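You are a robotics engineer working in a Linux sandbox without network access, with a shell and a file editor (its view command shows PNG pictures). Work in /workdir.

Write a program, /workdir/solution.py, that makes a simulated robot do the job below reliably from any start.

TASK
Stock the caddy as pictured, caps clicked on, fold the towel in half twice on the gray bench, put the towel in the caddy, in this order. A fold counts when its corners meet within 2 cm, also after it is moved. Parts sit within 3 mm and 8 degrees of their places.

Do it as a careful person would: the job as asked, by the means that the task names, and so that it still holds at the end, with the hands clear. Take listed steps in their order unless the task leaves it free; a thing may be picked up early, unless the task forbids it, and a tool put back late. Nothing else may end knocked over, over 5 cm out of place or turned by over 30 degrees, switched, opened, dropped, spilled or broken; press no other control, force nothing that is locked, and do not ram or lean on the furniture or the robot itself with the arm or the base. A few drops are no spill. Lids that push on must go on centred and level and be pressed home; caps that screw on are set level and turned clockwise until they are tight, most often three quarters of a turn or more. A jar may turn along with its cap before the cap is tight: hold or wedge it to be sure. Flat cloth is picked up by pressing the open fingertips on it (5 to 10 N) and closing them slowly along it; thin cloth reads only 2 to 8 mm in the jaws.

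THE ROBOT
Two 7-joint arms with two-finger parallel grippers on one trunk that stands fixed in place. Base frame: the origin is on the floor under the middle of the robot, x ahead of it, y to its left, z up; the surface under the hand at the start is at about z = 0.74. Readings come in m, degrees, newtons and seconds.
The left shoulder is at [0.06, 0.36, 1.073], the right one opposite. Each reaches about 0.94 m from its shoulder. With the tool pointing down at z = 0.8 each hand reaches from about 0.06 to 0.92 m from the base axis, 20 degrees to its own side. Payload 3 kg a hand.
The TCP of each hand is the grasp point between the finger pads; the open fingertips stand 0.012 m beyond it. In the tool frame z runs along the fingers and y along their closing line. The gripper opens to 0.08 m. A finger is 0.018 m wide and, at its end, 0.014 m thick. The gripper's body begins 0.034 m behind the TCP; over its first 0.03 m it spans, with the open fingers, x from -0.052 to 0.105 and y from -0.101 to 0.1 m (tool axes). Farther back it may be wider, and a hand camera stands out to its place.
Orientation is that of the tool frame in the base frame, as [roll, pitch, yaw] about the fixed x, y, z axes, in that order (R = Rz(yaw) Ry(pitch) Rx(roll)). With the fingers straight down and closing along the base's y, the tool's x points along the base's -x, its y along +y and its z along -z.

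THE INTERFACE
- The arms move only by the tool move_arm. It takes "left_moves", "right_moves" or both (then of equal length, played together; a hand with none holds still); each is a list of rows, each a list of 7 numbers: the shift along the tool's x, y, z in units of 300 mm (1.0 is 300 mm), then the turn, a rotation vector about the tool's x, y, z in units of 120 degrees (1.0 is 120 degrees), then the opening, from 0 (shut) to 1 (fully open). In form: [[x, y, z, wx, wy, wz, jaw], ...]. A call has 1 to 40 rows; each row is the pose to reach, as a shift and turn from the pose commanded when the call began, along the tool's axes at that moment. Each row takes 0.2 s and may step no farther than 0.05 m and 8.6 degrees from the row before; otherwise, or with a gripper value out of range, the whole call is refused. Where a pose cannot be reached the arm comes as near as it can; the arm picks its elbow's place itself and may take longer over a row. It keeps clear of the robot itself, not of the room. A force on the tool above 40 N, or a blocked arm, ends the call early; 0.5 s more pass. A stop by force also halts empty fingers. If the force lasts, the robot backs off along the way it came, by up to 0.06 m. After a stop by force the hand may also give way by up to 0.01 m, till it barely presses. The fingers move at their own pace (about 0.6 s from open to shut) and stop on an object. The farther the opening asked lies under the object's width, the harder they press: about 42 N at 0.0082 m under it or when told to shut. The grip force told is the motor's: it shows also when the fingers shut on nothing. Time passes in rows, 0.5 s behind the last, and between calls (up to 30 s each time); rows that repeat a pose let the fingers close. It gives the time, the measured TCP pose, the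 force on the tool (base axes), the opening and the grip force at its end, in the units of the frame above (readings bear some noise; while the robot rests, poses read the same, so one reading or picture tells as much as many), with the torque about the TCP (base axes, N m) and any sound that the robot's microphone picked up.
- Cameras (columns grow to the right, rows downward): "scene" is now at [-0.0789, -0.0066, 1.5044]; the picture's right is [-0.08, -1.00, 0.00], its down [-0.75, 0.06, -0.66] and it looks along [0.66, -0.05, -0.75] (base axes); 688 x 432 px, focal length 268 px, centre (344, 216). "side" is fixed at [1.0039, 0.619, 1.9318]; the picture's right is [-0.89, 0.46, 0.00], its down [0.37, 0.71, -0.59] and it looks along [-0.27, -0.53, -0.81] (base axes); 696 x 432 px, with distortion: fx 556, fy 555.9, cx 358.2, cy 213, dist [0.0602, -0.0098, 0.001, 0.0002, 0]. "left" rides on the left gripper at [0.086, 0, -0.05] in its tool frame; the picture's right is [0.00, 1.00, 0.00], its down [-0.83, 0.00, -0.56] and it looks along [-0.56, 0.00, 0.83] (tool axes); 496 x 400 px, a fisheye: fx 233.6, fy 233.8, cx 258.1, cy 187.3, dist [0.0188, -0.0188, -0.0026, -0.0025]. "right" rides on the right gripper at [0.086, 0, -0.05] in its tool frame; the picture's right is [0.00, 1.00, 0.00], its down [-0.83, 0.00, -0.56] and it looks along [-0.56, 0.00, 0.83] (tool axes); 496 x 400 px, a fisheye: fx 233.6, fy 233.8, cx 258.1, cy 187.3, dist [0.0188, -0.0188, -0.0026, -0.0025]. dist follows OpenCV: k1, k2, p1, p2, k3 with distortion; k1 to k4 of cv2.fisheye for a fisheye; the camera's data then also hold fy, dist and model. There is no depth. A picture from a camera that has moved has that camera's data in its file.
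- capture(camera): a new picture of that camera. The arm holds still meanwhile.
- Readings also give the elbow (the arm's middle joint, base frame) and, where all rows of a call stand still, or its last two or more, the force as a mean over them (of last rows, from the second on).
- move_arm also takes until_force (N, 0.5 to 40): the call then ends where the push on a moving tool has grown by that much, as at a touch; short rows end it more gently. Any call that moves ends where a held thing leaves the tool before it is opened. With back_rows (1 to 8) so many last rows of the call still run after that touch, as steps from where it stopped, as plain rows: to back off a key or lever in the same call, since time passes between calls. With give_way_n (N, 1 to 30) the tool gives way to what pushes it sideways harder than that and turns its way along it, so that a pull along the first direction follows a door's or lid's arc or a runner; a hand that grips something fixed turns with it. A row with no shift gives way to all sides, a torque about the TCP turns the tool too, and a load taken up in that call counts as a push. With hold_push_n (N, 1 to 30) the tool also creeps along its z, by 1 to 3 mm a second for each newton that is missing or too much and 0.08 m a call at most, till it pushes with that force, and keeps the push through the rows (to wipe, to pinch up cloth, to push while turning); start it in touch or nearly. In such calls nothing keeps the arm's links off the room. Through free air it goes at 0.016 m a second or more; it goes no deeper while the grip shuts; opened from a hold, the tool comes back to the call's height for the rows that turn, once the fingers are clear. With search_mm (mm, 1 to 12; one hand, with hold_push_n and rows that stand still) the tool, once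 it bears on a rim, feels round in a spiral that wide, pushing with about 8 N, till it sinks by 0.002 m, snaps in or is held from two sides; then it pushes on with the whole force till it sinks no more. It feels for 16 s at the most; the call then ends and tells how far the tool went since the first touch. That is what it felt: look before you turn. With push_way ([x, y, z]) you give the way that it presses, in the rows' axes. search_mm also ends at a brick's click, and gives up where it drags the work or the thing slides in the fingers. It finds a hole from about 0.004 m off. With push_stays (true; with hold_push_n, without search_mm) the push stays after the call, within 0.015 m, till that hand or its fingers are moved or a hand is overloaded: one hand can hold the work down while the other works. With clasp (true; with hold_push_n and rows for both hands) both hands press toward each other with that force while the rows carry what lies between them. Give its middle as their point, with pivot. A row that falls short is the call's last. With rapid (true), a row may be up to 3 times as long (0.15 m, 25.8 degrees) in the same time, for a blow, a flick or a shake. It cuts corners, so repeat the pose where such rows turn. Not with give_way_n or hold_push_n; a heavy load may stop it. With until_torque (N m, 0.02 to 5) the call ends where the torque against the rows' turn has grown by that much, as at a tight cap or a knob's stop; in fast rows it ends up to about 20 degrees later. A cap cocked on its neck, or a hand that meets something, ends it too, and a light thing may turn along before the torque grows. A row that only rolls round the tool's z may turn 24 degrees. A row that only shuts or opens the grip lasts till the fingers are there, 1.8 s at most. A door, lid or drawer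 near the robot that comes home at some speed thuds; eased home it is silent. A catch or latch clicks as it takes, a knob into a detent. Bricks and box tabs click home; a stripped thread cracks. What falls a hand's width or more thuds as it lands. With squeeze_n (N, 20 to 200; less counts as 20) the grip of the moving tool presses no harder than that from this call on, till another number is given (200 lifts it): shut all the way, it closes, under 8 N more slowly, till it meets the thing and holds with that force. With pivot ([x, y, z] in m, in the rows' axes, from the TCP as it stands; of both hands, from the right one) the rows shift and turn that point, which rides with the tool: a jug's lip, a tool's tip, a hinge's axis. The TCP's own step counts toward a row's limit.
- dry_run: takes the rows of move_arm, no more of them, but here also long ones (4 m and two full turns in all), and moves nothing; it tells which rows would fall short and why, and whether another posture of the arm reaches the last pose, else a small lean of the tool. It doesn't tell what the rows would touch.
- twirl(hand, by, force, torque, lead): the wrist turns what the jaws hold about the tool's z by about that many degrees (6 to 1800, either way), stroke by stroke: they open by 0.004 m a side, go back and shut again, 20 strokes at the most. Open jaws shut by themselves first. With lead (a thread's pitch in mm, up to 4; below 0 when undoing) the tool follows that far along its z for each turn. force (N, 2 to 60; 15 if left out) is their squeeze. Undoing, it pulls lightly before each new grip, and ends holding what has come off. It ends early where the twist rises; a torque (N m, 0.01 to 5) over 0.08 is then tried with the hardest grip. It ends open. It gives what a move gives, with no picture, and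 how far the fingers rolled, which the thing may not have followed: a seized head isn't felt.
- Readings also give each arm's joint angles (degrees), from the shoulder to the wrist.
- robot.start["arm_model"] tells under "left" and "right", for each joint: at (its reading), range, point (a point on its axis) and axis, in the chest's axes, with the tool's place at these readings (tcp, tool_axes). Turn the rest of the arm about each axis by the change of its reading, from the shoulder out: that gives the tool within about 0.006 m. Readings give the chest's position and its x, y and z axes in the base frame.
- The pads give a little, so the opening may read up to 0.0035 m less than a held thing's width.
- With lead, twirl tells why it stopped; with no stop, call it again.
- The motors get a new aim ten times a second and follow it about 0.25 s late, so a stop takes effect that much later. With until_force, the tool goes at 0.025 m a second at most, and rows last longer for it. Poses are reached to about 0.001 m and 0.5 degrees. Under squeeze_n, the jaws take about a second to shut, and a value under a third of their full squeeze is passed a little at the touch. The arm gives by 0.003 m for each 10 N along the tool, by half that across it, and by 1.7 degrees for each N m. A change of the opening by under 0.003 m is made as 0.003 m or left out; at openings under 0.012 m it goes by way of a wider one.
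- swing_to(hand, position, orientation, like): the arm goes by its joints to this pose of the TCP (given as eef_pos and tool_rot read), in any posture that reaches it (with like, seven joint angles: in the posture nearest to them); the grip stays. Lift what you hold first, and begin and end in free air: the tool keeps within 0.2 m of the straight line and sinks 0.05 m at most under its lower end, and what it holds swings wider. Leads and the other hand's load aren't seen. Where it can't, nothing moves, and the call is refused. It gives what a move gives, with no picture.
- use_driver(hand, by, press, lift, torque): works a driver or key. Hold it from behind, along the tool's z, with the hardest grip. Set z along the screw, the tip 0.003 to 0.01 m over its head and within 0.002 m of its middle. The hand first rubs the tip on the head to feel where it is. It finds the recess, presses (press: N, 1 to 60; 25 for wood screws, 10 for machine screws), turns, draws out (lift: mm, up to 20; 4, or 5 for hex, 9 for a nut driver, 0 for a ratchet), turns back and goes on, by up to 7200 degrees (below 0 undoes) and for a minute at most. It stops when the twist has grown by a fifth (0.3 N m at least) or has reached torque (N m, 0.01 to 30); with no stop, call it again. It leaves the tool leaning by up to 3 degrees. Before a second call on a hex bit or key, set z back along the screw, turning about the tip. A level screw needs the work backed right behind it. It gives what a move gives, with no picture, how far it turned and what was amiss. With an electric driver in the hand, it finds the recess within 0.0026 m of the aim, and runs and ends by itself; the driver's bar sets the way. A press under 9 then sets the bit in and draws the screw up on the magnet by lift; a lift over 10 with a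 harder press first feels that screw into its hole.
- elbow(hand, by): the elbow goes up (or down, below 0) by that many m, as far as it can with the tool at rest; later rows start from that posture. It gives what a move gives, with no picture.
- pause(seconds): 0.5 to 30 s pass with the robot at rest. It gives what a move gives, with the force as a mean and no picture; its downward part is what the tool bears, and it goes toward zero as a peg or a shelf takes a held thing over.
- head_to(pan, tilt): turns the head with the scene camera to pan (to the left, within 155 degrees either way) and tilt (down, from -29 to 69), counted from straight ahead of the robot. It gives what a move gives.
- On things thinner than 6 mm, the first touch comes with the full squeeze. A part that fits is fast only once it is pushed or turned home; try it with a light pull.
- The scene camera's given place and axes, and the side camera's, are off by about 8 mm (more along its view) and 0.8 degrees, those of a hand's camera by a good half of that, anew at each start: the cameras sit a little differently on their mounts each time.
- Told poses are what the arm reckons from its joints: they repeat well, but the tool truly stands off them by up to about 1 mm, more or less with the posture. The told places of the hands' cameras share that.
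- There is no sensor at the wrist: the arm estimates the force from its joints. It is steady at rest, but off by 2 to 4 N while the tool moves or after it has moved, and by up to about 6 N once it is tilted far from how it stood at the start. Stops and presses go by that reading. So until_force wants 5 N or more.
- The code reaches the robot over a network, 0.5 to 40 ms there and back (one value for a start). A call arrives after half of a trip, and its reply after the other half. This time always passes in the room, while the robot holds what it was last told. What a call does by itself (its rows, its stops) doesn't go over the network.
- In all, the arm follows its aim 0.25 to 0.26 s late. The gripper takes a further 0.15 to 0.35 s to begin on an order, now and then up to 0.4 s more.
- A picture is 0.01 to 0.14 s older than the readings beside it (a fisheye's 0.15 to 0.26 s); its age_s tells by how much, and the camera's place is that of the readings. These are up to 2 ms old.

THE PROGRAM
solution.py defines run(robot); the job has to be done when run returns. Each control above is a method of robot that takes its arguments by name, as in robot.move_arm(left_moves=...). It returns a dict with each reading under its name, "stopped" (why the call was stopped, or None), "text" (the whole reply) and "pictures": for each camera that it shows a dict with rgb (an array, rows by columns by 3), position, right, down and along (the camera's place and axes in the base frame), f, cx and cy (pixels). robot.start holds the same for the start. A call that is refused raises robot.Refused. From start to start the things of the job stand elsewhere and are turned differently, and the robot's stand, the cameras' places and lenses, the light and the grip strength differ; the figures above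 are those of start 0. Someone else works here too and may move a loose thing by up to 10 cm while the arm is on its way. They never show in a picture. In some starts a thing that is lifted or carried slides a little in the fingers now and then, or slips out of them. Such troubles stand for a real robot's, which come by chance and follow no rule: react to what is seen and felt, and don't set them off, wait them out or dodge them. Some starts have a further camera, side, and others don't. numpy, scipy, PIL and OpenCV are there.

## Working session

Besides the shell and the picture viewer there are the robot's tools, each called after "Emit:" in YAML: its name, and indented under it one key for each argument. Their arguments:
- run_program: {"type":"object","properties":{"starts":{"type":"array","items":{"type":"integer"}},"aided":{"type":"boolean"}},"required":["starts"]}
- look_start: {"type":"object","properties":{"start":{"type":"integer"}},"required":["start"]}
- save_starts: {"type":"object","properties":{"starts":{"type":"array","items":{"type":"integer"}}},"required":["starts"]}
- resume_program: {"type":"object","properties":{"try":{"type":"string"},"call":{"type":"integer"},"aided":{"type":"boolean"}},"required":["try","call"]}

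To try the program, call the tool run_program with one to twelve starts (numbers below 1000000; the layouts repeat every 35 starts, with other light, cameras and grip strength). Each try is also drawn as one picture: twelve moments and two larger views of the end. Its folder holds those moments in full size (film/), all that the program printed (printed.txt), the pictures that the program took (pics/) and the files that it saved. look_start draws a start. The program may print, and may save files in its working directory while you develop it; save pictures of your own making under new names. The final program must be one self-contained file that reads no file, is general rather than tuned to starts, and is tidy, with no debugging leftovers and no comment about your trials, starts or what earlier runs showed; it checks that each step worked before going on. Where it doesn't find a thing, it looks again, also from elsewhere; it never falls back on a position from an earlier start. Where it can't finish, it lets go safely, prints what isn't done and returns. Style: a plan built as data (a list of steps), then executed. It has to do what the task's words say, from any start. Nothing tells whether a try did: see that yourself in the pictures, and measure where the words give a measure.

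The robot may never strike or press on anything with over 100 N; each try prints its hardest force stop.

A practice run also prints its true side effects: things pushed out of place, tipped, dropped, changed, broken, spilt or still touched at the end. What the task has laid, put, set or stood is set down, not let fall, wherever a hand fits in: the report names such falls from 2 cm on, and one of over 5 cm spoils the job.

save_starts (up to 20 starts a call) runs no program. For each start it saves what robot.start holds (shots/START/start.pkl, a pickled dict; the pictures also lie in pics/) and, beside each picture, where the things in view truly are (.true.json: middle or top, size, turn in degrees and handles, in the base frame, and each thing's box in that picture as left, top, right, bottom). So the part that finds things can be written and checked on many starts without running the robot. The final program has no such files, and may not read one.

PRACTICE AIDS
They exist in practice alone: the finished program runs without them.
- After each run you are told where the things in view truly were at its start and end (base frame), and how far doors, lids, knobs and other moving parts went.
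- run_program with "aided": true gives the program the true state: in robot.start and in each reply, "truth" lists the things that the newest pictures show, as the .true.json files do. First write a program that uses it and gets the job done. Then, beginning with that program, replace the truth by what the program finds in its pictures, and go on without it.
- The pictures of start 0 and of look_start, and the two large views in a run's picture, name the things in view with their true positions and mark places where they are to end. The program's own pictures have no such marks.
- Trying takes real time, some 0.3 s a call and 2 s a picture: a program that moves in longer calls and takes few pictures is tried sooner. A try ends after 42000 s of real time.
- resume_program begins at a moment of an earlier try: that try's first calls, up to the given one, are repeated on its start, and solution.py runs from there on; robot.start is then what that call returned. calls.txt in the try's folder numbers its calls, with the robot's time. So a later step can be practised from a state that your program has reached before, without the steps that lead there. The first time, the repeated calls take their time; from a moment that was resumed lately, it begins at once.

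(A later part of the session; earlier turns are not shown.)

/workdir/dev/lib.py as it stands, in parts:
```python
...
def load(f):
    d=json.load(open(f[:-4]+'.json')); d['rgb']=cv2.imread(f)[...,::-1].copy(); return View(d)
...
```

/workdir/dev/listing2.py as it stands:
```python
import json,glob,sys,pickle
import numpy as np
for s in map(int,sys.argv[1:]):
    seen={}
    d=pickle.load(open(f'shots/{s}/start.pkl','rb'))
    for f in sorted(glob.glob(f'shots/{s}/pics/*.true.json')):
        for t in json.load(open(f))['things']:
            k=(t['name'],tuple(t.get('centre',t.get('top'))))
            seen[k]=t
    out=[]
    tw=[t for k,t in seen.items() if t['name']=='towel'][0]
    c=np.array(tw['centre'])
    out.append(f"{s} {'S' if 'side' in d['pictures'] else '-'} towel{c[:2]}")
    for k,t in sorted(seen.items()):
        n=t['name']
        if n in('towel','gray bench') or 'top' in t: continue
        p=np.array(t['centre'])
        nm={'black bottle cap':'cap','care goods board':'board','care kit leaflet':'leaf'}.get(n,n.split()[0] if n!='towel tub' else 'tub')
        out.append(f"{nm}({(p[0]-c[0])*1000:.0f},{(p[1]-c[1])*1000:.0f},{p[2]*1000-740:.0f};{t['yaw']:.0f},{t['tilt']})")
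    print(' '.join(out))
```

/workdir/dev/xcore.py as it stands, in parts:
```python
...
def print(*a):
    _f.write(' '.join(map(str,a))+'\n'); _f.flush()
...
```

View /workdir/start0/pics/000_scene.png

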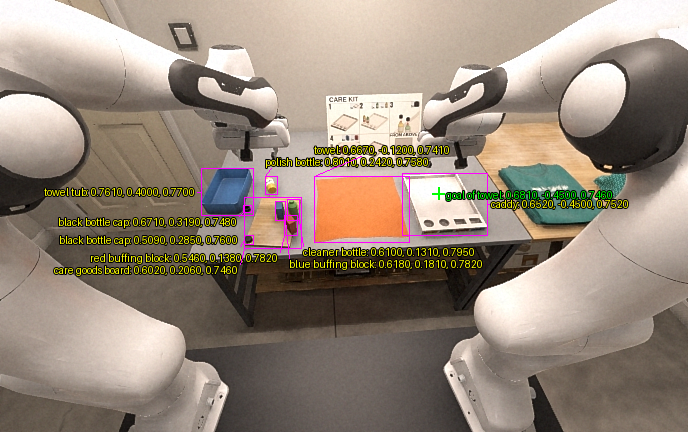

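```bash
cd /workdir && sed -n '5,39p;118,146p;237,247p;289,296p;466,477p;541,544p;555,582p;597,645p' dev/xcloth.py; tail -20 solution.py
```

```text
def facing(y):
    "tool down, tool y along y"
    y=unit([y[0],y[1],0]); return np.column_stack([np.cross(y,-Z),y,-Z])
REC={}
def mm(v): return np.round(np.array(v)*1000).astype(int).tolist()
def gaps(b,tag):
    C=b.towel()
    if C is None: C=b.towel('scene')
    d=lambda i,j:np.round((C[i]-C[j])[:2]*1000).astype(int).tolist()
    mx=max(np.linalg.norm(C[i]-C[j]) for i,j in itertools.combinations(range(4),2))
    print('  ',tag,'03',d(0,3),'12',d(1,2),'01',d(0,1),'32',d(3,2),'max',round(mx*1000),'top',b.tw['top_z'],b.tw['lies_open'])
    REC[tag]=C.tolist(); return C
def touch(b,h,z=.742):
    T=b.cmd[h].copy(); T[2,3]=z
    b.go({h:T},step=.002,until_force=5)
def close(b,H,F,n,shift=None):
    for k in range(3):
        r=b.go({h:pose(b.cmd[h][:3,3]+(0 if shift is None else shift),b.cmd[h][:3,:3]) for h in H},n=n,jaw=0,ramp=True,hold_push_n=F)
        print('   pinch',[(r[h+'_gripper_width'],r[h+'_gripper_force'],r[h+'_eef_pos'][2]) for h in H],str(r['stopped'])[:70])
        if not r['stopped']: break
        for h in H: b.jaw[h]=min(1,r[h+'_gripper_width']/.08)
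        shift=None
def lay(b,H,way,travel,end_z,tilt,n=12,flat=.04,step=.025):
    way=np.array(way,float); S={h:b.cmd[h].copy() for h in H}; ax=np.cross([0,0,1],way)
    path={h:[] for h in H}
    for t in np.linspace(0,1,n+1)[1:]:
        u=min(1,t*travel/(travel-flat))
        for h in H:
            p=S[h][:3,3]+way*t*travel; p[2]=S[h][2,3]+(end_z-S[h][2,3])*u
            path[h].append(pose(p,Rot.from_rotvec(ax*tilt*u,degrees=True).as_matrix()@S[h][:3,:3]))
    b.go(path,step=step)
def letgo(b,H,way,Rs,fw=.03,jaw=1):
    way=np.array(way,float)
    b.go({h:pose(b.cmd[h][:3,3]+way*fw,b.cmd[h][:3,:3]) for h in H},n=6,jaw=jaw,ramp=True)
    b.go({h:pose(b.cmd[h][:3,3]+way*.01+[0,0,.08],Rs[h]) for h in H},step=.02)
def hd(a): return np.array([np.cos(np.radians(a)),np.sin(np.radians(a)),0])
def cam(d): return Rz(np.degrees(np.arctan2(-d[1],-d[0])))@DOWN
def rel(C,c,u,e): return [mm([(p-c)@u,(p-c)@e]) for p in C]
def gaps2(b,tag,u,e,c=None):
    C=b.towel()
    d=lambda i,j:mm([(C[i]-C[j])@u,(C[i]-C[j])@e])
    mx=max(np.linalg.norm(C[i]-C[j]) for i,j in itertools.combinations(range(4),2))
    print('  ',tag,'03',d(0,3),'12',d(1,2),'01',d(0,1),'32',d(3,2),'max',round(mx*1000),'z',mm(C[:,2]-.74),'top',b.tw['top_z'],'' if c is None else rel(C[:2],c,u,e))
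    return C
def fold1r(b,th=-45,off=(-.02,.02),w=.045,F=6,iy=.05,t0=20,tilt=15,zend=.775,d0=-.13,d1=.08,fw=.03,side=0,sp=1):
    H=('left','right'); sg={'left':1,'right':-1}
    C=b.towel('side'); c=C.mean(0)
    ey=unit(C[0]+C[3]-C[1]-C[2]); ex=np.cross(ey,Z)
    P={h:c+ey*sg[h]*(.171-iy) for h in H}; R={h:facing(ex*sg[h]) for h in H}
    b.go({h:[pose(at(P[h],.92),R[h]),pose(at(P[h],.76),R[h])] for h in H},jaw=w/.08)
    for h in H: touch(b,h)
    close(b,H,F,14)
    b.go({h:pose(at(P[h],.935),R[h]) for h in H},step=.02)
    e=hd(th);u=hd(th+90);way=-e; c2=c+[*off,0]
    def pair(p,z,a,t):
        v=hd(a); return {h:pose(at(p+v*sg[h]*(.171-iy),z),lean(v,-t)@cam(v*sg[h])) for h in H}
    K=[pair(c+(c2+way*d0-u*side-c)*s,.935-.01*s,90+th*s,t0*s) for s in np.linspace(0,1,7)[1:]]
    b.go({h:[k[h] for k in K] for h in H},step=.025)
    K=[]
    for s in np.linspace(0,1,13)[1:]:
        q=min(1,s*(d1-d0)/(d1-d0-.04)); K.append(pair(c2+way*(d0+(d1-d0)*s)-u*side*(1-q),.925+(zend-.925)*q,90+th,t0+(tilt-t0)*q))
    b.go({h:[k[h] for k in K] for h in H},step=.025)
    letgo(b,H,way,{h:cam(u*sg[h]) for h in H},fw); C=gaps2(b,'f1',u,e,c2)
    return C
def push_pinch(b,H,out,w,F,n=11,end=.003,lag=1):
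    "jaws shut while the inner finger stays put"
    S={h:b.cmd[h].copy() for h in H}
    ws=list(np.linspace(w,.012,n+1)[1:])+[0]*4
    sh=[0]*lag+[(w-max(x,end))/2 for x in ws]
    r=b.r.move_arm(**{h+'_moves':b.rows(h,[pose(S[h][:3,3]-out*s,S[h][:3,:3]) for s in sh[:len(ws)]],[x/.08 for x in ws]) for h in H},hold_push_n=F); b.last=r
    for h in H: b.cmd[h]=b.meas(h); b.jaw[h]=0
    if r['stopped']:
        print('   stop',r['stopped'][:60],[r[h+'_gripper_width'] for h in H])
        r=b.go({h:pose(at(S[h][:3,3]-out*sh[-1],b.cmd[h][2,3]),S[h][:3,:3]) for h in H},n=4,jaw=0,hold_push_n=F)
    print('   ppinch',[(r[h+'_gripper_width'],r[h+'_gripper_force']) for h in H])
def shut(b,H,w,F,n=10,to=0):
    ws=list(np.linspace(w,max(to,.012),n+1)[1:])+[to]*(3 if to==0 else 1)
    r=b.r.move_arm(**{h+'_moves':[[0,0,0,0,0,0,x/.08] for x in ws] for h in H},hold_push_n=F); b.last=r
    for h in H: b.cmd[h]=b.meas(h); b.jaw[h]=to/.08
    if r['stopped']:
        print('   stop',r['stopped'][:60],[r[h+'_gripper_width'] for h in H])
        r=b.go({h:b.cmd[h] for h in H},n=4,jaw=to/.08,hold_push_n=F)
    print('   shut',[(r[h+'_gripper_width'],r[h+'_gripper_force']) for h in H])
def orange(rgb):
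    h=cv2.cvtColor(rgb,cv2.COLOR_RGB2HSV); return ((h[...,0]>4)&(h[...,0]<22)&(h[...,1]>110)&(h[...,2]>50)).astype(np.uint8)
def extent(b,h,u,e,z=.748):
    v=View(b.cap(h)['pictures'][h]); m=cv2.morphologyEx(orange(v.rgb),cv2.MORPH_OPEN,np.ones((3,3)))
    c=max(cv2.findContours(m,0,1)[0],key=cv2.contourArea)[:,0]; return v.on_plane(c,z)
def slide2(b,C,u,e,un,dy=.27,F=6):
    h='right'; m=C.mean(0)+u*.085-e*.083; bay=bay_of(b); a=wrap(bearing(un)-bearing(u))
    R=cam(e) if a>-45 else cam(-e*0+u)
    b.go({h:[pose(at(m,.85),R),pose(at(m,.785),R)]},jaw=1); touch(b,h)
    b.go({h:b.cmd[h]},n=3,hold_push_n=F)
    b.go({h:pose(at(bay+[0,dy,0],b.cmd[h][2,3]),Rz(a)@R)},n=int(max(10,abs(a)/5)),hold_push_n=F)
    b.up([h],.08,step=.015); u=un; e=np.cross(u,Z); C=gaps2(b,'slid',u,e,bay+[0,dy,0]); return C,u,e
def press(b,p,R,F=10,jaw=0,n=4,drag=None):
    h='right'; b.go({h:[pose(at(p,.83),R),pose(at(p,.785),R)]},jaw=jaw); touch(b,h); b.go({h:b.cmd[h]},n=n,hold_push_n=F)
    if drag is not None: b.go({h:pose(b.cmd[h][:3,3]+drag,R)},step=.008,hold_push_n=F)
    b.up([h],.06,step=.02)
def fold2k(b,C,u,rR=.0485,rL=.056,w=.058,F=10,tip=3,k=.7,tilt=10,zend=.772,short=.046,aL=16,i0=.022,i1=.042,W=.163,lat=.004,zR=.764,zL=.774,stroke=.075,wo=.05,sq=200):
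    H=('left','right'); e=np.cross(u,Z); c=C.mean(0); A=(C[0]+C[3])/2; A=A+u*((C[0]-A)@u)
    off={'right':-e*i0,'left':-e*(W-i1)}; reach={'right':rR,'left':rL}
    ax=np.cross(Z,u); R={'right':cam(e),'left':lean(u,-aL)@cam(-e)}
    Rt={h:lean(ax,tip)@R[h] for h in H}
    P={h:A+off[h]-u*(reach[h]-w/2) for h in off}
    b.go({'left':pose(at(P['left']-e*.12,.93),cam(-e)),'right':pose(at(P['right']+e*.06-u*.1,.93),cam(e))},jaw=w/.08,squeeze_n=sq)
    b.go({h:[pose(at(P[h]+(off[h]+e*W/2)*.3,.84),Rt[h]),pose(at(P[h],.77),Rt[h])] for h in H})
    for h in H: touch(b,h)
    push_pinch(b,H,u,w,F); C1=b.towel()
    S={h:b.cmd[h][:3,3].copy() for h in H}
    B=(C1[1]+C1[2])/2; l=(B-A)@e+lat; L=(S['right']-B)@u-short
    def pair(s,z,t,l): return {h:pose(at(S[h]-u*s+e*l,z),lean(ax,t)@R[h]) for h in H}
    def run(K,step=.025): b.go({h:[k[h] for k in K] for h in H},step=step)
    z0=S['right'][2]
    run([pair(L/2*(1-np.cos(t)),z0+(zend-z0)*t/np.pi+k*L/2*np.sin(t),-tilt*t/np.pi,l*t/np.pi) for t in np.linspace(0,np.pi,17)[1:]],.02)
    widths(b,H); g(b,'held',u,e); b.cap('right')
    n=6; zz={'right':zR,'left':zL}
    T={h:[pair(L+wo/2*max(0,i-1)/n,zend,-tilt*(1-i/(n+1)),l)[h] for i in range(1,n+2)]+[pair(L+wo/2+(stroke-wo/2)*t,zend+(zz[h]-zend)*min(1,2*t),0,l)[h] for t in np.linspace(0,1,8)[1:]]+[pair(L+stroke,z,0,l)[h] for z in(.79,.82,.86)] for h in H}
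    J=[wo/.08*min(1,i/n) for i in range(1,len(T['left'])+1)]
    b.last=b.r.move_arm(**{h+'_moves':b.rows(h,T[h],J) for h in H})
    for h in H: b.cmd[h]=b.meas(h); b.jaw[h]=J[-1]
    C=g(b,'open',u,e)
    b.go({'left':pose(at(c-e*.3+u*.1,.98),cam(-e))})
    h='right'; m=C.mean(0)+u*.083-e*.083
    b.go({h:pose(at(m-e*.03,.92),cam(e))},jaw=1); b.cap(h)
    press(b,(C[1]+C[2])/2+u*.018-e*.016,cam(e),F=20,n=10); C=g(b,'flap',u,e)
    return C,u,e
def transfer6(b,C,u,e,closed=False,d=.026,F=5,zc=.80,zend=.775,dy=.26,wo=.06,sq=200,curve=.04,tilt=15):
    h='right'; bay=bay_of(b); o=np.array([0,-1.,0])
    un=hd(-135 if closed else 45)
    C,u,e=slide2(b,C,u,e,un,dy=dy); g(b,'slid',u,e); m=bay+[0,dy,0]; R=cam(o)
    b.go({h:pose(at(m-o*.05,.95),R)}); P=extent(b,h,u,e,.747)
    k=P@o; front=P[k>k.max()-.004].mean(0); back=P[k<k.min()+.004].mean(0); sg=-1 if closed else 1
    tip=C[np.argmax(C@o*sg)].copy(); tip[0]=C[:,0].mean(); err=(back if closed else front)-tip; note('err%s'%mm(err[:2]))
    if closed:
        tip=front-err*[0,1,0]; Q=P[abs(k-k.max()+.03)<.004]; tip[0]=(Q[:,0].min()+Q[:,0].max())/2
    P=tip-o*d
    b.go({h:[pose(at(P,.84),R),pose(at(P,.775),R)]},jaw=1,squeeze_n=sq); touch(b,h); note('z%.0f'%(b.last[h+'_eef_pos'][2]*1000-740)); b.cap(h)
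    shut(b,[h],.08,F,n=12); g(b,'grip',u,e); b.cap(h)
    p0=b.cmd[h][:3,3].copy(); p2=at(bay+[0,.03,0],0); p3=at(bay+[curve,-.065,0],0); a=np.degrees(np.arctan2(curve,.095))
    T=lambda p,z,a,t:pose(at(p,z),Rz(a)@lean(np.cross(Z,o),t)@R)
    b.go({h:[T(p0+o*.015,zc,0,tilt),T(p2,zc,a/2,tilt),T(p2+(p3-p2)*.7,zc,a,tilt),T(p3,zend,a,tilt)]},step=.012); widths(b,[h]); g(b,'in',u,e); b.cap(h)
    b.go({h:b.cmd[h]},n=4,jaw=wo/.08)
    b.go({h:[T(p3,.86,a,0),pose(at(bay-o*.05,.95),R)]},step=.015); b.go({h:b.cmd[h]},jaw=1); b.cap(h); C=g(b,'rel',u,e)
    v=(C.mean(0)-p3)*[1,1,0] if closed else -hd(a-90); v=unit(v); mid=(C.mean(0)-v*.118) if closed else C.mean(0)+v*.118
    turn_=45-a if not closed else 45-a
    b.go({h:[pose(at(mid,.84),R),pose(at(mid,.79),R)]},jaw=1); touch(b,h); b.go({h:b.cmd[h]},n=2,hold_push_n=5)
    b.go({h:pose(at(bay,b.cmd[h][2,3]),Rz(turn_)@R)},n=10,hold_push_n=5); b.up([h],.06,step=.015); b.go({h:pose(at(bay-o*.05,.95),R)}); b.cap(h); g(b,'END',u,e)

def transfer7(b,C,u,e,closed=False,d=.004,dx=0,w=.05,F=8,zc=.795,zend=.772,dy=.24,wo=.06,tilt=15):
    h='right'; bay=bay_of(b); o=np.array([0,-1.,0]); dy=dy+.02*closed
    C,u,e=slide2(b,C,u,e,hd(-135 if closed else -90),dy=dy); g(b,'slid',u,e); m=bay+[0,dy,0]; R=cam(o)
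    b.go({h:pose(at(m+o*.02,.95),R)}); P=extent(b,h,u,e,.746); k=P@o
    if closed:
        front=P[k>k.max()-.004].mean(0); back=P[k<k.min()+.004].mean(0); err=back[1]-C[:,1].max()
        tip=front-[0,err,0]; Q=P[abs(k-k.max()+.02)<.004]; tip[0]=(Q[:,0].min()+Q[:,0].max())/2
    else:
        err=P[P[:,0]<C[:,0].mean()+.02,1].max()-C[:,1].max()
        x=C[:,0].mean()+.083+dx; tip=np.array([x,P[abs(P[:,0]-x)<.02,1].min()-err,0])
    note('err%.0f len%.0f'%(err*1000,(tip-C[1])@o*1000)); P=tip-o*d
    b.go({h:[pose(at(P,.84),R),pose(at(P,.785),R)]},jaw=w/.08); touch(b,h); note('z%.0f'%(b.last[h+'_eef_pos'][2]*1000-740)); b.cap(h)
    shut(b,[h],w,F,n=12); g(b,'grip',u,e); b.cap(h)
    p0=b.cmd[h][:3,3].copy(); p2=at([p0[0],bay[1]+.03],0); p3=at([p0[0]+.04*closed,bay[1]-.08],0); a=20*closed
    T=lambda p,z,a,t:pose(at(p,z),Rz(a)@lean(np.cross(Z,o),t)@R)
    b.go({h:[T(p0+o*.015,zc,0,tilt)]},step=.012); g(b,'up',u,e)
    b.go({h:[T((p0+p2)/2,zc,0,tilt)]},step=.012); g(b,'rim',u,e)
    b.go({h:[T(p2,zc,a/2,tilt),T(p2+(p3-p2)*.6,zc,a,tilt),T(p3,zend,a,tilt)]},step=.012); widths(b,[h]); b.cap(h)
    b.go({h:b.cmd[h]},n=4,jaw=wo/.08)
    b.go({h:[T(p3,.86,a,0),pose(at(bay+o*.02,.95),R)]},step=.015); b.go({h:b.cmd[h]},jaw=1); b.cap(h); C=g(b,'rel',u,e)

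def run(robot):
    import traceback
    b=Bot(robot)
    try: trial(b,start_no())
    except Exception: print(traceback.format_exc()[-600:])
    print('R',start_no(),' '.join(REC.get('l',[])))
    T=lambda p,z,a,t:pose(at(p,z),Rz(a)@lean(np.cross(Z,o),t)@R)
    b.go({h:[T(p0+o*.015,zc,0,tilt)]},step=.012); g(b,'up',u,e)
    b.go({h:[T((p0+p2)/2,zc,0,tilt)]},step=.012); g(b,'rim',u,e)
    b.go({h:[T(p2,zc,a/2,tilt),T(p2+(p3-p2)*.6,zc,a,tilt),T(p3,zend,a,tilt)]},step=.012); widths(b,[h]); b.cap(h)
    b.go({h:b.cmd[h]},n=4,jaw=wo/.08)
    b.go({h:[T(p3,.86,a,0),pose(at(bay+o*.02,.95),R)]},step=.015); b.go({h:b.cmd[h]},jaw=1); b.cap(h); C=g(b,'rel',u,e)

def run(robot):
    import traceback
    b=Bot(robot)
    try: trial(b,start_no())
    except Exception: print(traceback.format_exc()[-600:])
    print('R',start_no(),' '.join(REC.get('l',[])))
def trial(b,s):
    k=s//35-1
    p=dict(i0=.024,aL=18)
    q=[dict(),dict(closed=True,d=.008,w=.08,F=5),dict(w=.07,d=.006),dict(dx=-.03)][k%4]
    print('P',s,q)
    C=fold1r(b,th=-70,iy=.035,off=(.01,-.02)); C,u,e=fold2k(b,C,hd(20),**p)
    transfer7(b,C,u,e,**q)
```

```bash
cd /workdir && ls runs/003_start0/pics | head -40; python dev/listing2.py $(seq 0 34); cat dev/sheet.py; cat dev/t_kin.py
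```

```text
000_left.json
000_left.png
000_right.json
000_right.png
000_scene.json
000_scene.png
000_side.json
000_side.png
002_right.json
002_right.png
004_right.json
004_right.png
006_right.json
006_right.png
009_left.json
009_left.png
011_left.json
011_left.png
016_right.json
016_right.png
018_right.json
018_right.png
019_scene.json
019_scene.png
023_right.json
023_right.png
024_scene.json
024_scene.png
0 S towel[ 0.667 -0.12 ] cap(-158,405,20;79,0) cap(4,439,8;-152,180) blue(-49,301,42;1,0) caddy(-15,-330,12;-90,0) board(-65,326,6;-98,0) cleaner(-57,251,55;74,0) polish(134,362,18;-72,90) red(-121,258,42;-149,0) tub(94,520,30;-94,0)
1 S towel[ 0.517 -0.221] cap(-174,321,8;22,0) cap(-14,281,20;71,0) blue(-99,180,14;-171,88) caddy(-15,-329,12;-90,0) board(-40,321,6;-90,0) cleaner(152,264,18;89,90) polish(75,359,55;46,0) red(-22,188,13;-175,88) tub(133,504,30;-81,0)
2 S towel[ 0.567 -0.17 ] cap(-156,227,8;-31,0) cap(71,226,8;-152,0) blue(72,376,42;-40,0) caddy(-15,-330,12;-90,0) board(-40,320,6;-90,0) cleaner(-102,263,55;-19,0) polish(-25,373,55;128,0) red(-130,373,42;6,0) tub(242,503,30;-80,0)
3 S towel[ 0.667 -0.171] cap(-99,373,20;64,0) cap(33,227,8;-60,0) blue(-22,268,42;153,0) caddy(-15,-329,12;-90,0) board(-40,321,6;-90,0) cleaner(142,332,18;-90,90) polish(15,462,18;-155,90) red(-3,331,42;-169,0) tub(153,533,30;-89,0)
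4 S towel[ 0.567 -0.22 ] cap(-173,412,8;-125,0) cap(-119,414,8;-67,0) blue(93,415,30;-91,0) caddy(-15,-330,12;-90,0) board(-40,320,6;-90,0) cleaner(74,293,55;-121,0) polish(-90,328,55;-7,0) red(-66,250,42;31,0)
5 S towel[ 0.567 -0.17 ] cap(-155,329,20;133,0) cap(-26,276,20;161,0) blue(101,390,12;91,90) caddy(-15,-330,12;-90,0) board(-52,318,6;-88,0) cleaner(134,282,18;-89,90) polish(-4,473,18;2,90) red(-92,187,13;2,88) tub(272,462,30;-114,0)
6 S towel[ 0.517 -0.22 ] cap(-151,323,20;134,0) cap(-149,413,13;-4,90) blue(-72,313,42;37,0) caddy(-15,-330,12;-90,0) board(-46,321,6;-90,0) cleaner(85,465,18;-10,90) polish(15,382,55;10,0) red(-164,264,42;90,0) tub(248,502,30;-92,0)
7 S towel[ 0.617 -0.121] cap(-139,445,8;108,180) cap(-88,323,20;133,0) blue(76,271,42;30,0) caddy(-15,-329,12;-90,0) board(-34,326,6;-84,0) cleaner(-111,163,19;-174,89) polish(148,350,18;-84,90) red(-70,399,42;-12,0)
8 S towel[ 0.467 -0.17 ] cap(-159,299,20;24,0) cap(-114,413,8;-16,0) blue(132,305,20;23,90) caddy(-15,-330,12;-90,0) board(-49,325,6;-82,0) leaf(343,69,133;-72,0) cleaner(-19,369,55;134,0) polish(113,380,18;78,90) red(-68,314,42;-96,0) tub(256,463,30;-99,0)
9 S towel[ 0.567 -0.17 ] cap(-159,373,20;-133,0) cap(-104,196,8;7,180) blue(-61,300,42;61,0) caddy(-15,-330,12;-90,0) board(-40,320,6;-90,0) cleaner(144,293,18;-91,90) polish(39,159,19;-1,89) red(-60,398,42;-15,0) tub(156,501,30;-84,0)
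10 S towel[ 0.567 -0.17 ] cap(-203,363,8;-43,180) cap(-141,234,8;-146,0) blue(-82,382,42;-113,0) caddy(-15,-330,12;-90,0) board(-38,321,6;-94,0) leaf(345,31,133;-84,0) cleaner(64,275,55;-117,0) polish(152,339,18;-97,90) red(-6,369,42;172,0) tub(196,515,30;-85,0)
11 S towel[ 0.617 -0.121] cap(-115,246,20;39,0) cap(48,286,20;-170,0) blue(-107,323,42;-157,0) caddy(-15,-329,12;-90,0) board(-40,321,6;-90,0) cleaner(22,470,18;179,90) polish(52,160,19;180,89) red(-59,391,42;86,0)
12 S towel[ 0.517 -0.27 ] cap(-68,330,20;0,0) cap(56,253,20;101,0) blue(17,211,12;-153,90) caddy(-15,-330,12;-90,0) board(-43,329,6;-89,0) cleaner(20,350,55;-91,0) polish(147,356,18;93,90) red(34,451,12;-173,90) tub(248,454,30;-94,0)
13 S towel[ 0.467 -0.12 ] cap(-139,265,20;169,0) cap(-32,322,20;160,0) blue(-70,257,42;156,0) caddy(-15,-330,12;-90,0) board(-39,310,6;-97,0) leaf(324,-80,133;-93,0) cleaner(7,256,55;110,0) polish(46,340,55;-97,0) red(12,426,12;144,90) tub(152,504,30;-98,0)
14 S towel[ 0.567 -0.17 ] cap(-183,396,13;-98,90) cap(-165,317,20;61,0) blue(-26,268,42;-124,0) caddy(-15,-330,12;-90,0) board(-47,345,6;-96,0) cleaner(53,412,55;-33,0) polish(-35,387,55;83,0) red(-55,336,42;-172,0)
15 S towel[ 0.617 -0.121] cap(-146,342,20;92,0) cap(-100,393,20;113,0) blue(118,280,12;38,90) caddy(-15,-329,12;-90,0) board(-40,340,6;-94,0) cleaner(-122,279,55;26,0) polish(7,259,55;-124,0) red(43,371,42;-178,0)
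16 S towel[ 0.517 -0.22 ] cap(-169,227,8;-6,0) cap(-149,415,13;5,90) blue(11,340,42;103,0) caddy(-15,-330,12;-90,0) board(-39,316,6;-88,0) cleaner(15,274,55;-122,0) polish(68,348,55;-67,0) red(139,265,12;85,90) tub(68,516,30;-91,0)
17 S towel[ 0.517 -0.12 ] cap(-128,381,20;54,0) cap(-127,220,13;-4,90) blue(-5,293,42;-78,0) caddy(-15,-330,12;-90,0) board(-40,320,6;-90,0) leaf(362,59,133;-81,0) cleaner(63,244,55;169,0) polish(73,371,55;155,0) red(-86,295,42;-173,0) tub(129,534,30;-90,0)
18 S towel[ 0.467 -0.12 ] cap(-177,331,13;88,90) cap(38,288,20;138,0) blue(-35,397,42;131,0) caddy(-15,-330,12;-90,0) board(-40,320,6;-90,0) leaf(367,-74,133;-97,0) cleaner(-95,157,19;-179,89) polish(156,377,18;-90,90) red(-8,336,42;16,0) tub(186,527,30;-87,0)
19 S towel[ 0.567 -0.22 ] cap(-155,307,20;22,0) cap(-116,274,20;113,0) blue(-1,286,42;-96,0) caddy(-15,-330,12;-90,0) board(-42,298,6;-71,0) cleaner(79,311,55;28,0) polish(-109,354,55;104,0) red(-28,436,12;-174,90) tub(179,518,30;-98,0)
20 S towel[ 0.567 -0.07 ] cap(-139,250,20;-155,0) cap(-103,334,20;-95,0) blue(-62,263,42;-127,0) caddy(-15,-330,12;-90,0) board(-44,314,6;-94,0) cleaner(-1,255,55;-50,0) polish(5,380,55;170,0) red(55,357,42;-108,0) tub(249,477,30;-100,0)
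21 S towel[ 0.517 -0.071] cap(-137,385,20;120,0) cap(38,414,20;122,0) blue(-107,331,42;111,0) caddy(-15,-329,12;-90,0) board(-45,329,6;-81,0) leaf(338,-34,133;-97,0) cleaner(9,298,55;-155,0) polish(-61,356,55;-171,0) red(118,357,12;112,90) tub(250,486,30;-107,0)
22 S towel[ 0.467 -0.27 ] cap(-36,238,8;-163,0) cap(-14,286,20;-100,0) blue(-60,195,13;34,88) caddy(-15,-330,12;-90,0) board(-74,328,6;-84,0) leaf(374,-6,133;-82,0) cleaner(42,295,55;-60,0) polish(-152,371,55;27,0) red(-148,252,42;-61,0) tub(202,483,30;-99,0)
23 S towel[ 0.567 -0.27 ] cap(-82,232,14;-169,35) cap(10,316,20;-121,0) blue(-102,448,12;171,90) caddy(-15,-330,12;-90,0) board(-54,326,6;-85,0) cleaner(122,300,18;95,90) polish(55,403,55;-174,0) red(-102,325,42;-6,0)
24 S towel[ 0.517 -0.27 ] cap(-172,246,14;49,33) cap(96,353,13;-94,90) blue(-118,316,42;-11,0) caddy(-15,-330,12;-90,0) board(-40,320,6;-90,0) cleaner(-98,251,55;136,0) polish(-16,168,19;171,89) red(7,336,42;-49,0) tub(277,461,30;-64,0)
25 S towel[ 0.567 -0.27 ] cap(-172,298,14;76,34) cap(32,440,8;3,180) blue(-117,300,42;157,0) caddy(-15,-330,12;-90,0) board(-40,320,6;-90,0) leaf(327,-2,133;-106,0) cleaner(-2,296,55;-80,0) polish(40,360,55;-90,0) red(-80,393,42;-176,0) tub(232,456,30;-102,0)
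26 S towel[ 0.567 -0.221] cap(-178,339,13;79,90) cap(28,243,20;-41,0) blue(-118,190,13;-163,88) caddy(-15,-329,12;-90,0) board(-40,321,6;-90,0) cleaner(-108,289,55;175,0) polish(60,301,55;-104,0) red(-6,349,42;100,0)
27 S towel[ 0.567 -0.22 ] cap(-138,426,13;-176,89) cap(54,379,20;-16,0) blue(-7,362,42;55,0) caddy(-15,-330,12;-90,0) board(-52,323,6;-95,0) cleaner(6,255,55;-142,0) polish(-147,298,55;-152,0) red(103,279,12;-92,90)
28 S towel[ 0.467 -0.17 ] cap(-145,352,20;58,0) cap(36,247,20;57,0) blue(-110,288,42;171,0) caddy(-15,-330,12;-90,0) board(-44,317,6;-90,0) leaf(343,-81,133;-95,0) cleaner(-118,470,18;-2,90) polish(26,395,55;37,0) red(-64,374,42;116,0)
29 S towel[ 0.667 -0.07 ] cap(-138,393,20;-172,0) cap(13,260,20;-102,0) blue(-136,339,42;-130,0) caddy(-15,-330,12;-90,0) board(-37,332,6;-86,0) cleaner(-137,163,19;3,89) polish(22,360,55;-119,0) red(130,399,20;-94,90)
30 S towel[ 0.517 -0.071] cap(-118,415,8;-92,0) cap(-106,213,8;169,180) blue(33,391,42;-158,0) caddy(-15,-329,12;-90,0) board(-32,324,6;-89,0) leaf(329,-88,133;-71,0) cleaner(86,168,19;4,89) polish(-100,322,55;153,0) red(16,279,42;168,0) tub(167,517,30;-100,0)
31 S towel[ 0.517 -0.221] cap(-88,327,20;62,0) cap(94,351,8;163,0) blue(-36,254,42;56,0) caddy(-15,-329,12;-90,0) board(-40,321,6;-90,0) cleaner(142,277,18;90,90) polish(44,383,55;77,0) red(-150,263,42;-5,0) tub(36,497,30;-88,0)
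32 S towel[ 0.467 -0.22 ] cap(-166,396,14;-78,38) cap(-8,225,14;8,33) blue(-108,360,42;-153,0) caddy(-15,-330,12;-90,0) board(-48,329,6;-104,0) cleaner(119,268,18;-104,90) polish(-39,352,55;167,0) red(-27,459,20;-104,90) tub(243,464,30;-114,0)
33 S towel[ 0.467 -0.07 ] cap(-144,395,20;-134,0) cap(36,323,20;178,0) blue(-8,257,42;35,0) caddy(-15,-330,12;-90,0) board(-38,324,6;-87,0) leaf(323,18,133;-79,0) cleaner(84,260,55;-6,0) polish(157,326,18;-86,90) red(-75,351,42;66,0) tub(93,501,30;-92,0)
34 S towel[ 0.667 -0.17 ] cap(-146,443,8;-79,180) cap(26,303,20;55,0) blue(-55,181,14;-177,88) caddy(-15,-330,12;-90,0) board(-54,321,6;-88,0) cleaner(15,171,19;-9,89) polish(44,367,55;30,0) red(-49,299,42;85,0) tub(191,515,30;-82,0)
import sys,cv2,numpy as np
def sheet(files,out,cols=2,scale=2.0):
    ims=[]
    for f in files:
        im=cv2.imread(f) if isinstance(f,str) else f
        im=cv2.resize(im,None,fx=scale,fy=scale,interpolation=cv2.INTER_CUBIC)
        if isinstance(f,str): cv2.putText(im,f.split('/')[-1],(5,15),0,.5,(0,255,255),1)
        ims.append(im)
    h=max(i.shape[0] for i in ims); w=max(i.shape[1] for i in ims)
    rows=(len(ims)+cols-1)//cols
    W=np.zeros((rows*h,cols*w,3),np.uint8)
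    for k,i in enumerate(ims): W[(k//cols)*h:(k//cols)*h+i.shape[0],(k%cols)*w:(k%cols)*w+i.shape[1]]=i
    cv2.imwrite(out,W)
if __name__=='__main__':
    sheet(sys.argv[4:],sys.argv[1],int(sys.argv[2]),float(sys.argv[3]))
import sys,pickle,time; sys.path.insert(0,'/workdir/src')
from a_geom import *
np.set_printoptions(precision=3,suppress=True,linewidth=200)
d=pickle.load(open('/workdir/shots/21/start.pkl','rb'))
A={h:Arm(d,h) for h in HANDS}
def caps(h,q):
    R,p,ax,pt=A[h].forward(q[None]); R,p,ax,pt=R[0],p[0],ax[0],pt[0]
    f=ax[4]*np.sign(ax[4]@(pt[4]-pt[3])); w=pt[4]; a6=ax[5]; z=R[:,2]
    T=lambda v:p+R@np.array(v)
    return [('upper',pt[0],pt[3],.07),('elbow',pt[3]-.06*ax[3],pt[3]+.06*ax[3],.06),('fore',w-.33*f,w-.21*f,.06),('fore2',w-.2*f+.07*a6,w+.085*a6,.045),
      ('w6',w+.06*a6,w-.01*a6,.055),('w7',p-.25*z,p-.13*z,.048),('w67',w,p-.207*z,.045),('hand',T([0,-.07,-.065]),T([0,.07,-.065]),.033),('cam',T([0,0,-.06]),T([.085,0,-.055]),.02)]
def segd(a,b,c,e):
    s=np.linspace(0,1,12)[:,None]; P=a+(b-a)*s; Q=c+(e-c)*s
    return norm(P[:,None]-Q[None]).min()
def gap(ql,qr):
    return min((round(segd(a,b,c,e)-r-s,3),n,m) for n,a,b,r in caps('left',ql) for m,c,e,s in caps('right',qr))
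if __name__=='__main__':
    print('016/55',gap(np.radians([60.3,34,-10.5,125.9,-15.6,14.1,67.7]),np.radians([24.9,37.2,5,113.5,4.2,40.2,-154.7])))
    print('016/125',gap(np.radians([5.9,56.7,39.8,93.3,-32.4,53.4,-122.5]),np.radians([26.7,26.7,4.9,139.4,-63.5,8.8,93.0])))
    print('016/90',gap(np.radians([-92.2,-40.3,148.1,125.3,34.4,16.3,31.1]),np.radians([21.8,37.3,8.4,113.7,1.0,40.0,-152.1])))
    for tx,ty in[(.467,-.07),(.467,-.27),(.567,-.07),(.567,-.27),(.667,-.07),(.667,-.17)]:
      for name,ang in[('far=right',0),('far=left',180),('side',90),('45 farR',45),('45 farL',135)]:
        o=[]
        for off in(-.13,.13):
          for z in(.755,.88):
            e=heading(-ang) # from left hand to right hand
            if ang==180: e=-X
            c=np.array([tx-.05,ty,z])+np.cross(Z,e)*off
            a=18; s=.125
            TL=pose(c-e*s/2,turn(np.cross(Z,e),-a)@down(bearing(e))); TR=pose(c+e*s/2,turn(np.cross(Z,e),a)@down(bearing(-e)))
            ql,rl=A['left'].solve(TL); qr,rr=A['right'].solve(TR)
            o.append((gap(ql[0],qr[0]),int(rl[0]),int(rr[0])))
        print(tx,ty,name,min(x[0] for x in o),min(x[1] for x in o),min(x[2] for x in o))
```

```bash
cd /workdir && python dev/sheet.py dev/a.png 2 2.0 runs/003_start0/pics/00{2,4,6}_right.png runs/003_start0/pics/009_left.png; cat runs/003_start0/pics/004_right.json; python - <<'E'
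import json
for t in json.load(open('/workdir/shots/0/pics/000_scene.true.json'))['things']: print(t)
E
```

```text
{"position": [0.4838, -0.4499, 0.8692], "right": [0.0018, 1.0, -0.0017], "down": [0.8265, -0.0006, 0.5629], "along": [0.5629, -0.0024, -0.8265], "f": 233.6, "cx": 258.1, "cy": 187.3, "fy": 233.8, "dist": [0.0188, -0.0188, -0.0026, -0.0025], "model": "fisheye", "age_s": 0.235}{'name': 'polish bottle', 'centre': [0.801, 0.242, 0.758], 'size': [0.036, 0.036, 0.087], 'yaw': -72.0, 'tilt': 90, 'foot_top_z': [0.734, 0.782], 'box': [265, 176, 277, 194]}
{'name': 'cleaner bottle', 'centre': [0.61, 0.131, 0.795], 'size': [0.036, 0.036, 0.087], 'yaw': 74.0, 'tilt': 0, 'foot_top_z': [0.752, 0.839], 'box': [287, 199, 299, 220]}
{'name': 'red buffing block', 'centre': [0.546, 0.138, 0.782], 'size': [0.04, 0.025, 0.06], 'yaw': -149.0, 'tilt': 0, 'foot_top_z': [0.752, 0.812], 'box': [284, 215, 297, 235]}
{'name': 'blue buffing block', 'centre': [0.618, 0.181, 0.782], 'size': [0.04, 0.025, 0.06], 'yaw': 1.0, 'tilt': 0, 'foot_top_z': [0.752, 0.812], 'box': [275, 201, 285, 220]}
{'name': 'black bottle cap', 'centre': [0.671, 0.319, 0.748], 'size': [0.026, 0.026, 0.016], 'yaw': -152.0, 'tilt': 180, 'foot_top_z': [0.74, 0.756], 'box': [243, 205, 251, 212]}
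{'name': 'black bottle cap', 'centre': [0.509, 0.285, 0.76], 'size': [0.026, 0.026, 0.016], 'yaw': 79.0, 'tilt': 0, 'foot_top_z': [0.752, 0.768], 'box': [244, 235, 253, 244]}
{'name': 'towel', 'centre': [0.667, -0.12, 0.741], 'corners': [[0.493, 0.059, 0.741], [0.492, -0.283, 0.741], [0.833, -0.293, 0.741], [0.834, 0.051, 0.741]], 'top_z': 0.742, 'own_corners': [[0.493, 0.059, 0.741], [0.492, -0.283, 0.741], [0.833, -0.293, 0.741], [0.834, 0.051, 0.741]], 'lies_open': 1.0, 'box': [314, 176, 409, 242]}
{'name': 'gray bench', 'top': [0.847, -0.12, 0.74], 'size': [1.2, 0.79], 'yaw': 90.0}
{'name': 'caddy', 'top': [0.681, -0.45, 0.746], 'size': [0.224, 0.236], 'yaw': -90.0}
{'name': 'caddy', 'centre': [0.652, -0.45, 0.752], 'size': [0.24, 0.31, 0.024], 'yaw': -90.0, 'tilt': 0, 'foot_top_z': [0.74, 0.764], 'box': [402, 173, 487, 235]}
{'name': 'care goods board', 'centre': [0.602, 0.206, 0.746], 'size': [0.16, 0.24, 0.012], 'yaw': -98.0, 'tilt': 0, 'foot_top_z': [0.74, 0.752], 'box': [244, 197, 301, 248]}
{'name': 'towel tub', 'centre': [0.761, 0.4, 0.77], 'size': [0.14, 0.22, 0.06], 'yaw': -94.0, 'tilt': 0, 'foot_top_z': [0.74, 0.8], 'box': [201, 168, 253, 215]}
```

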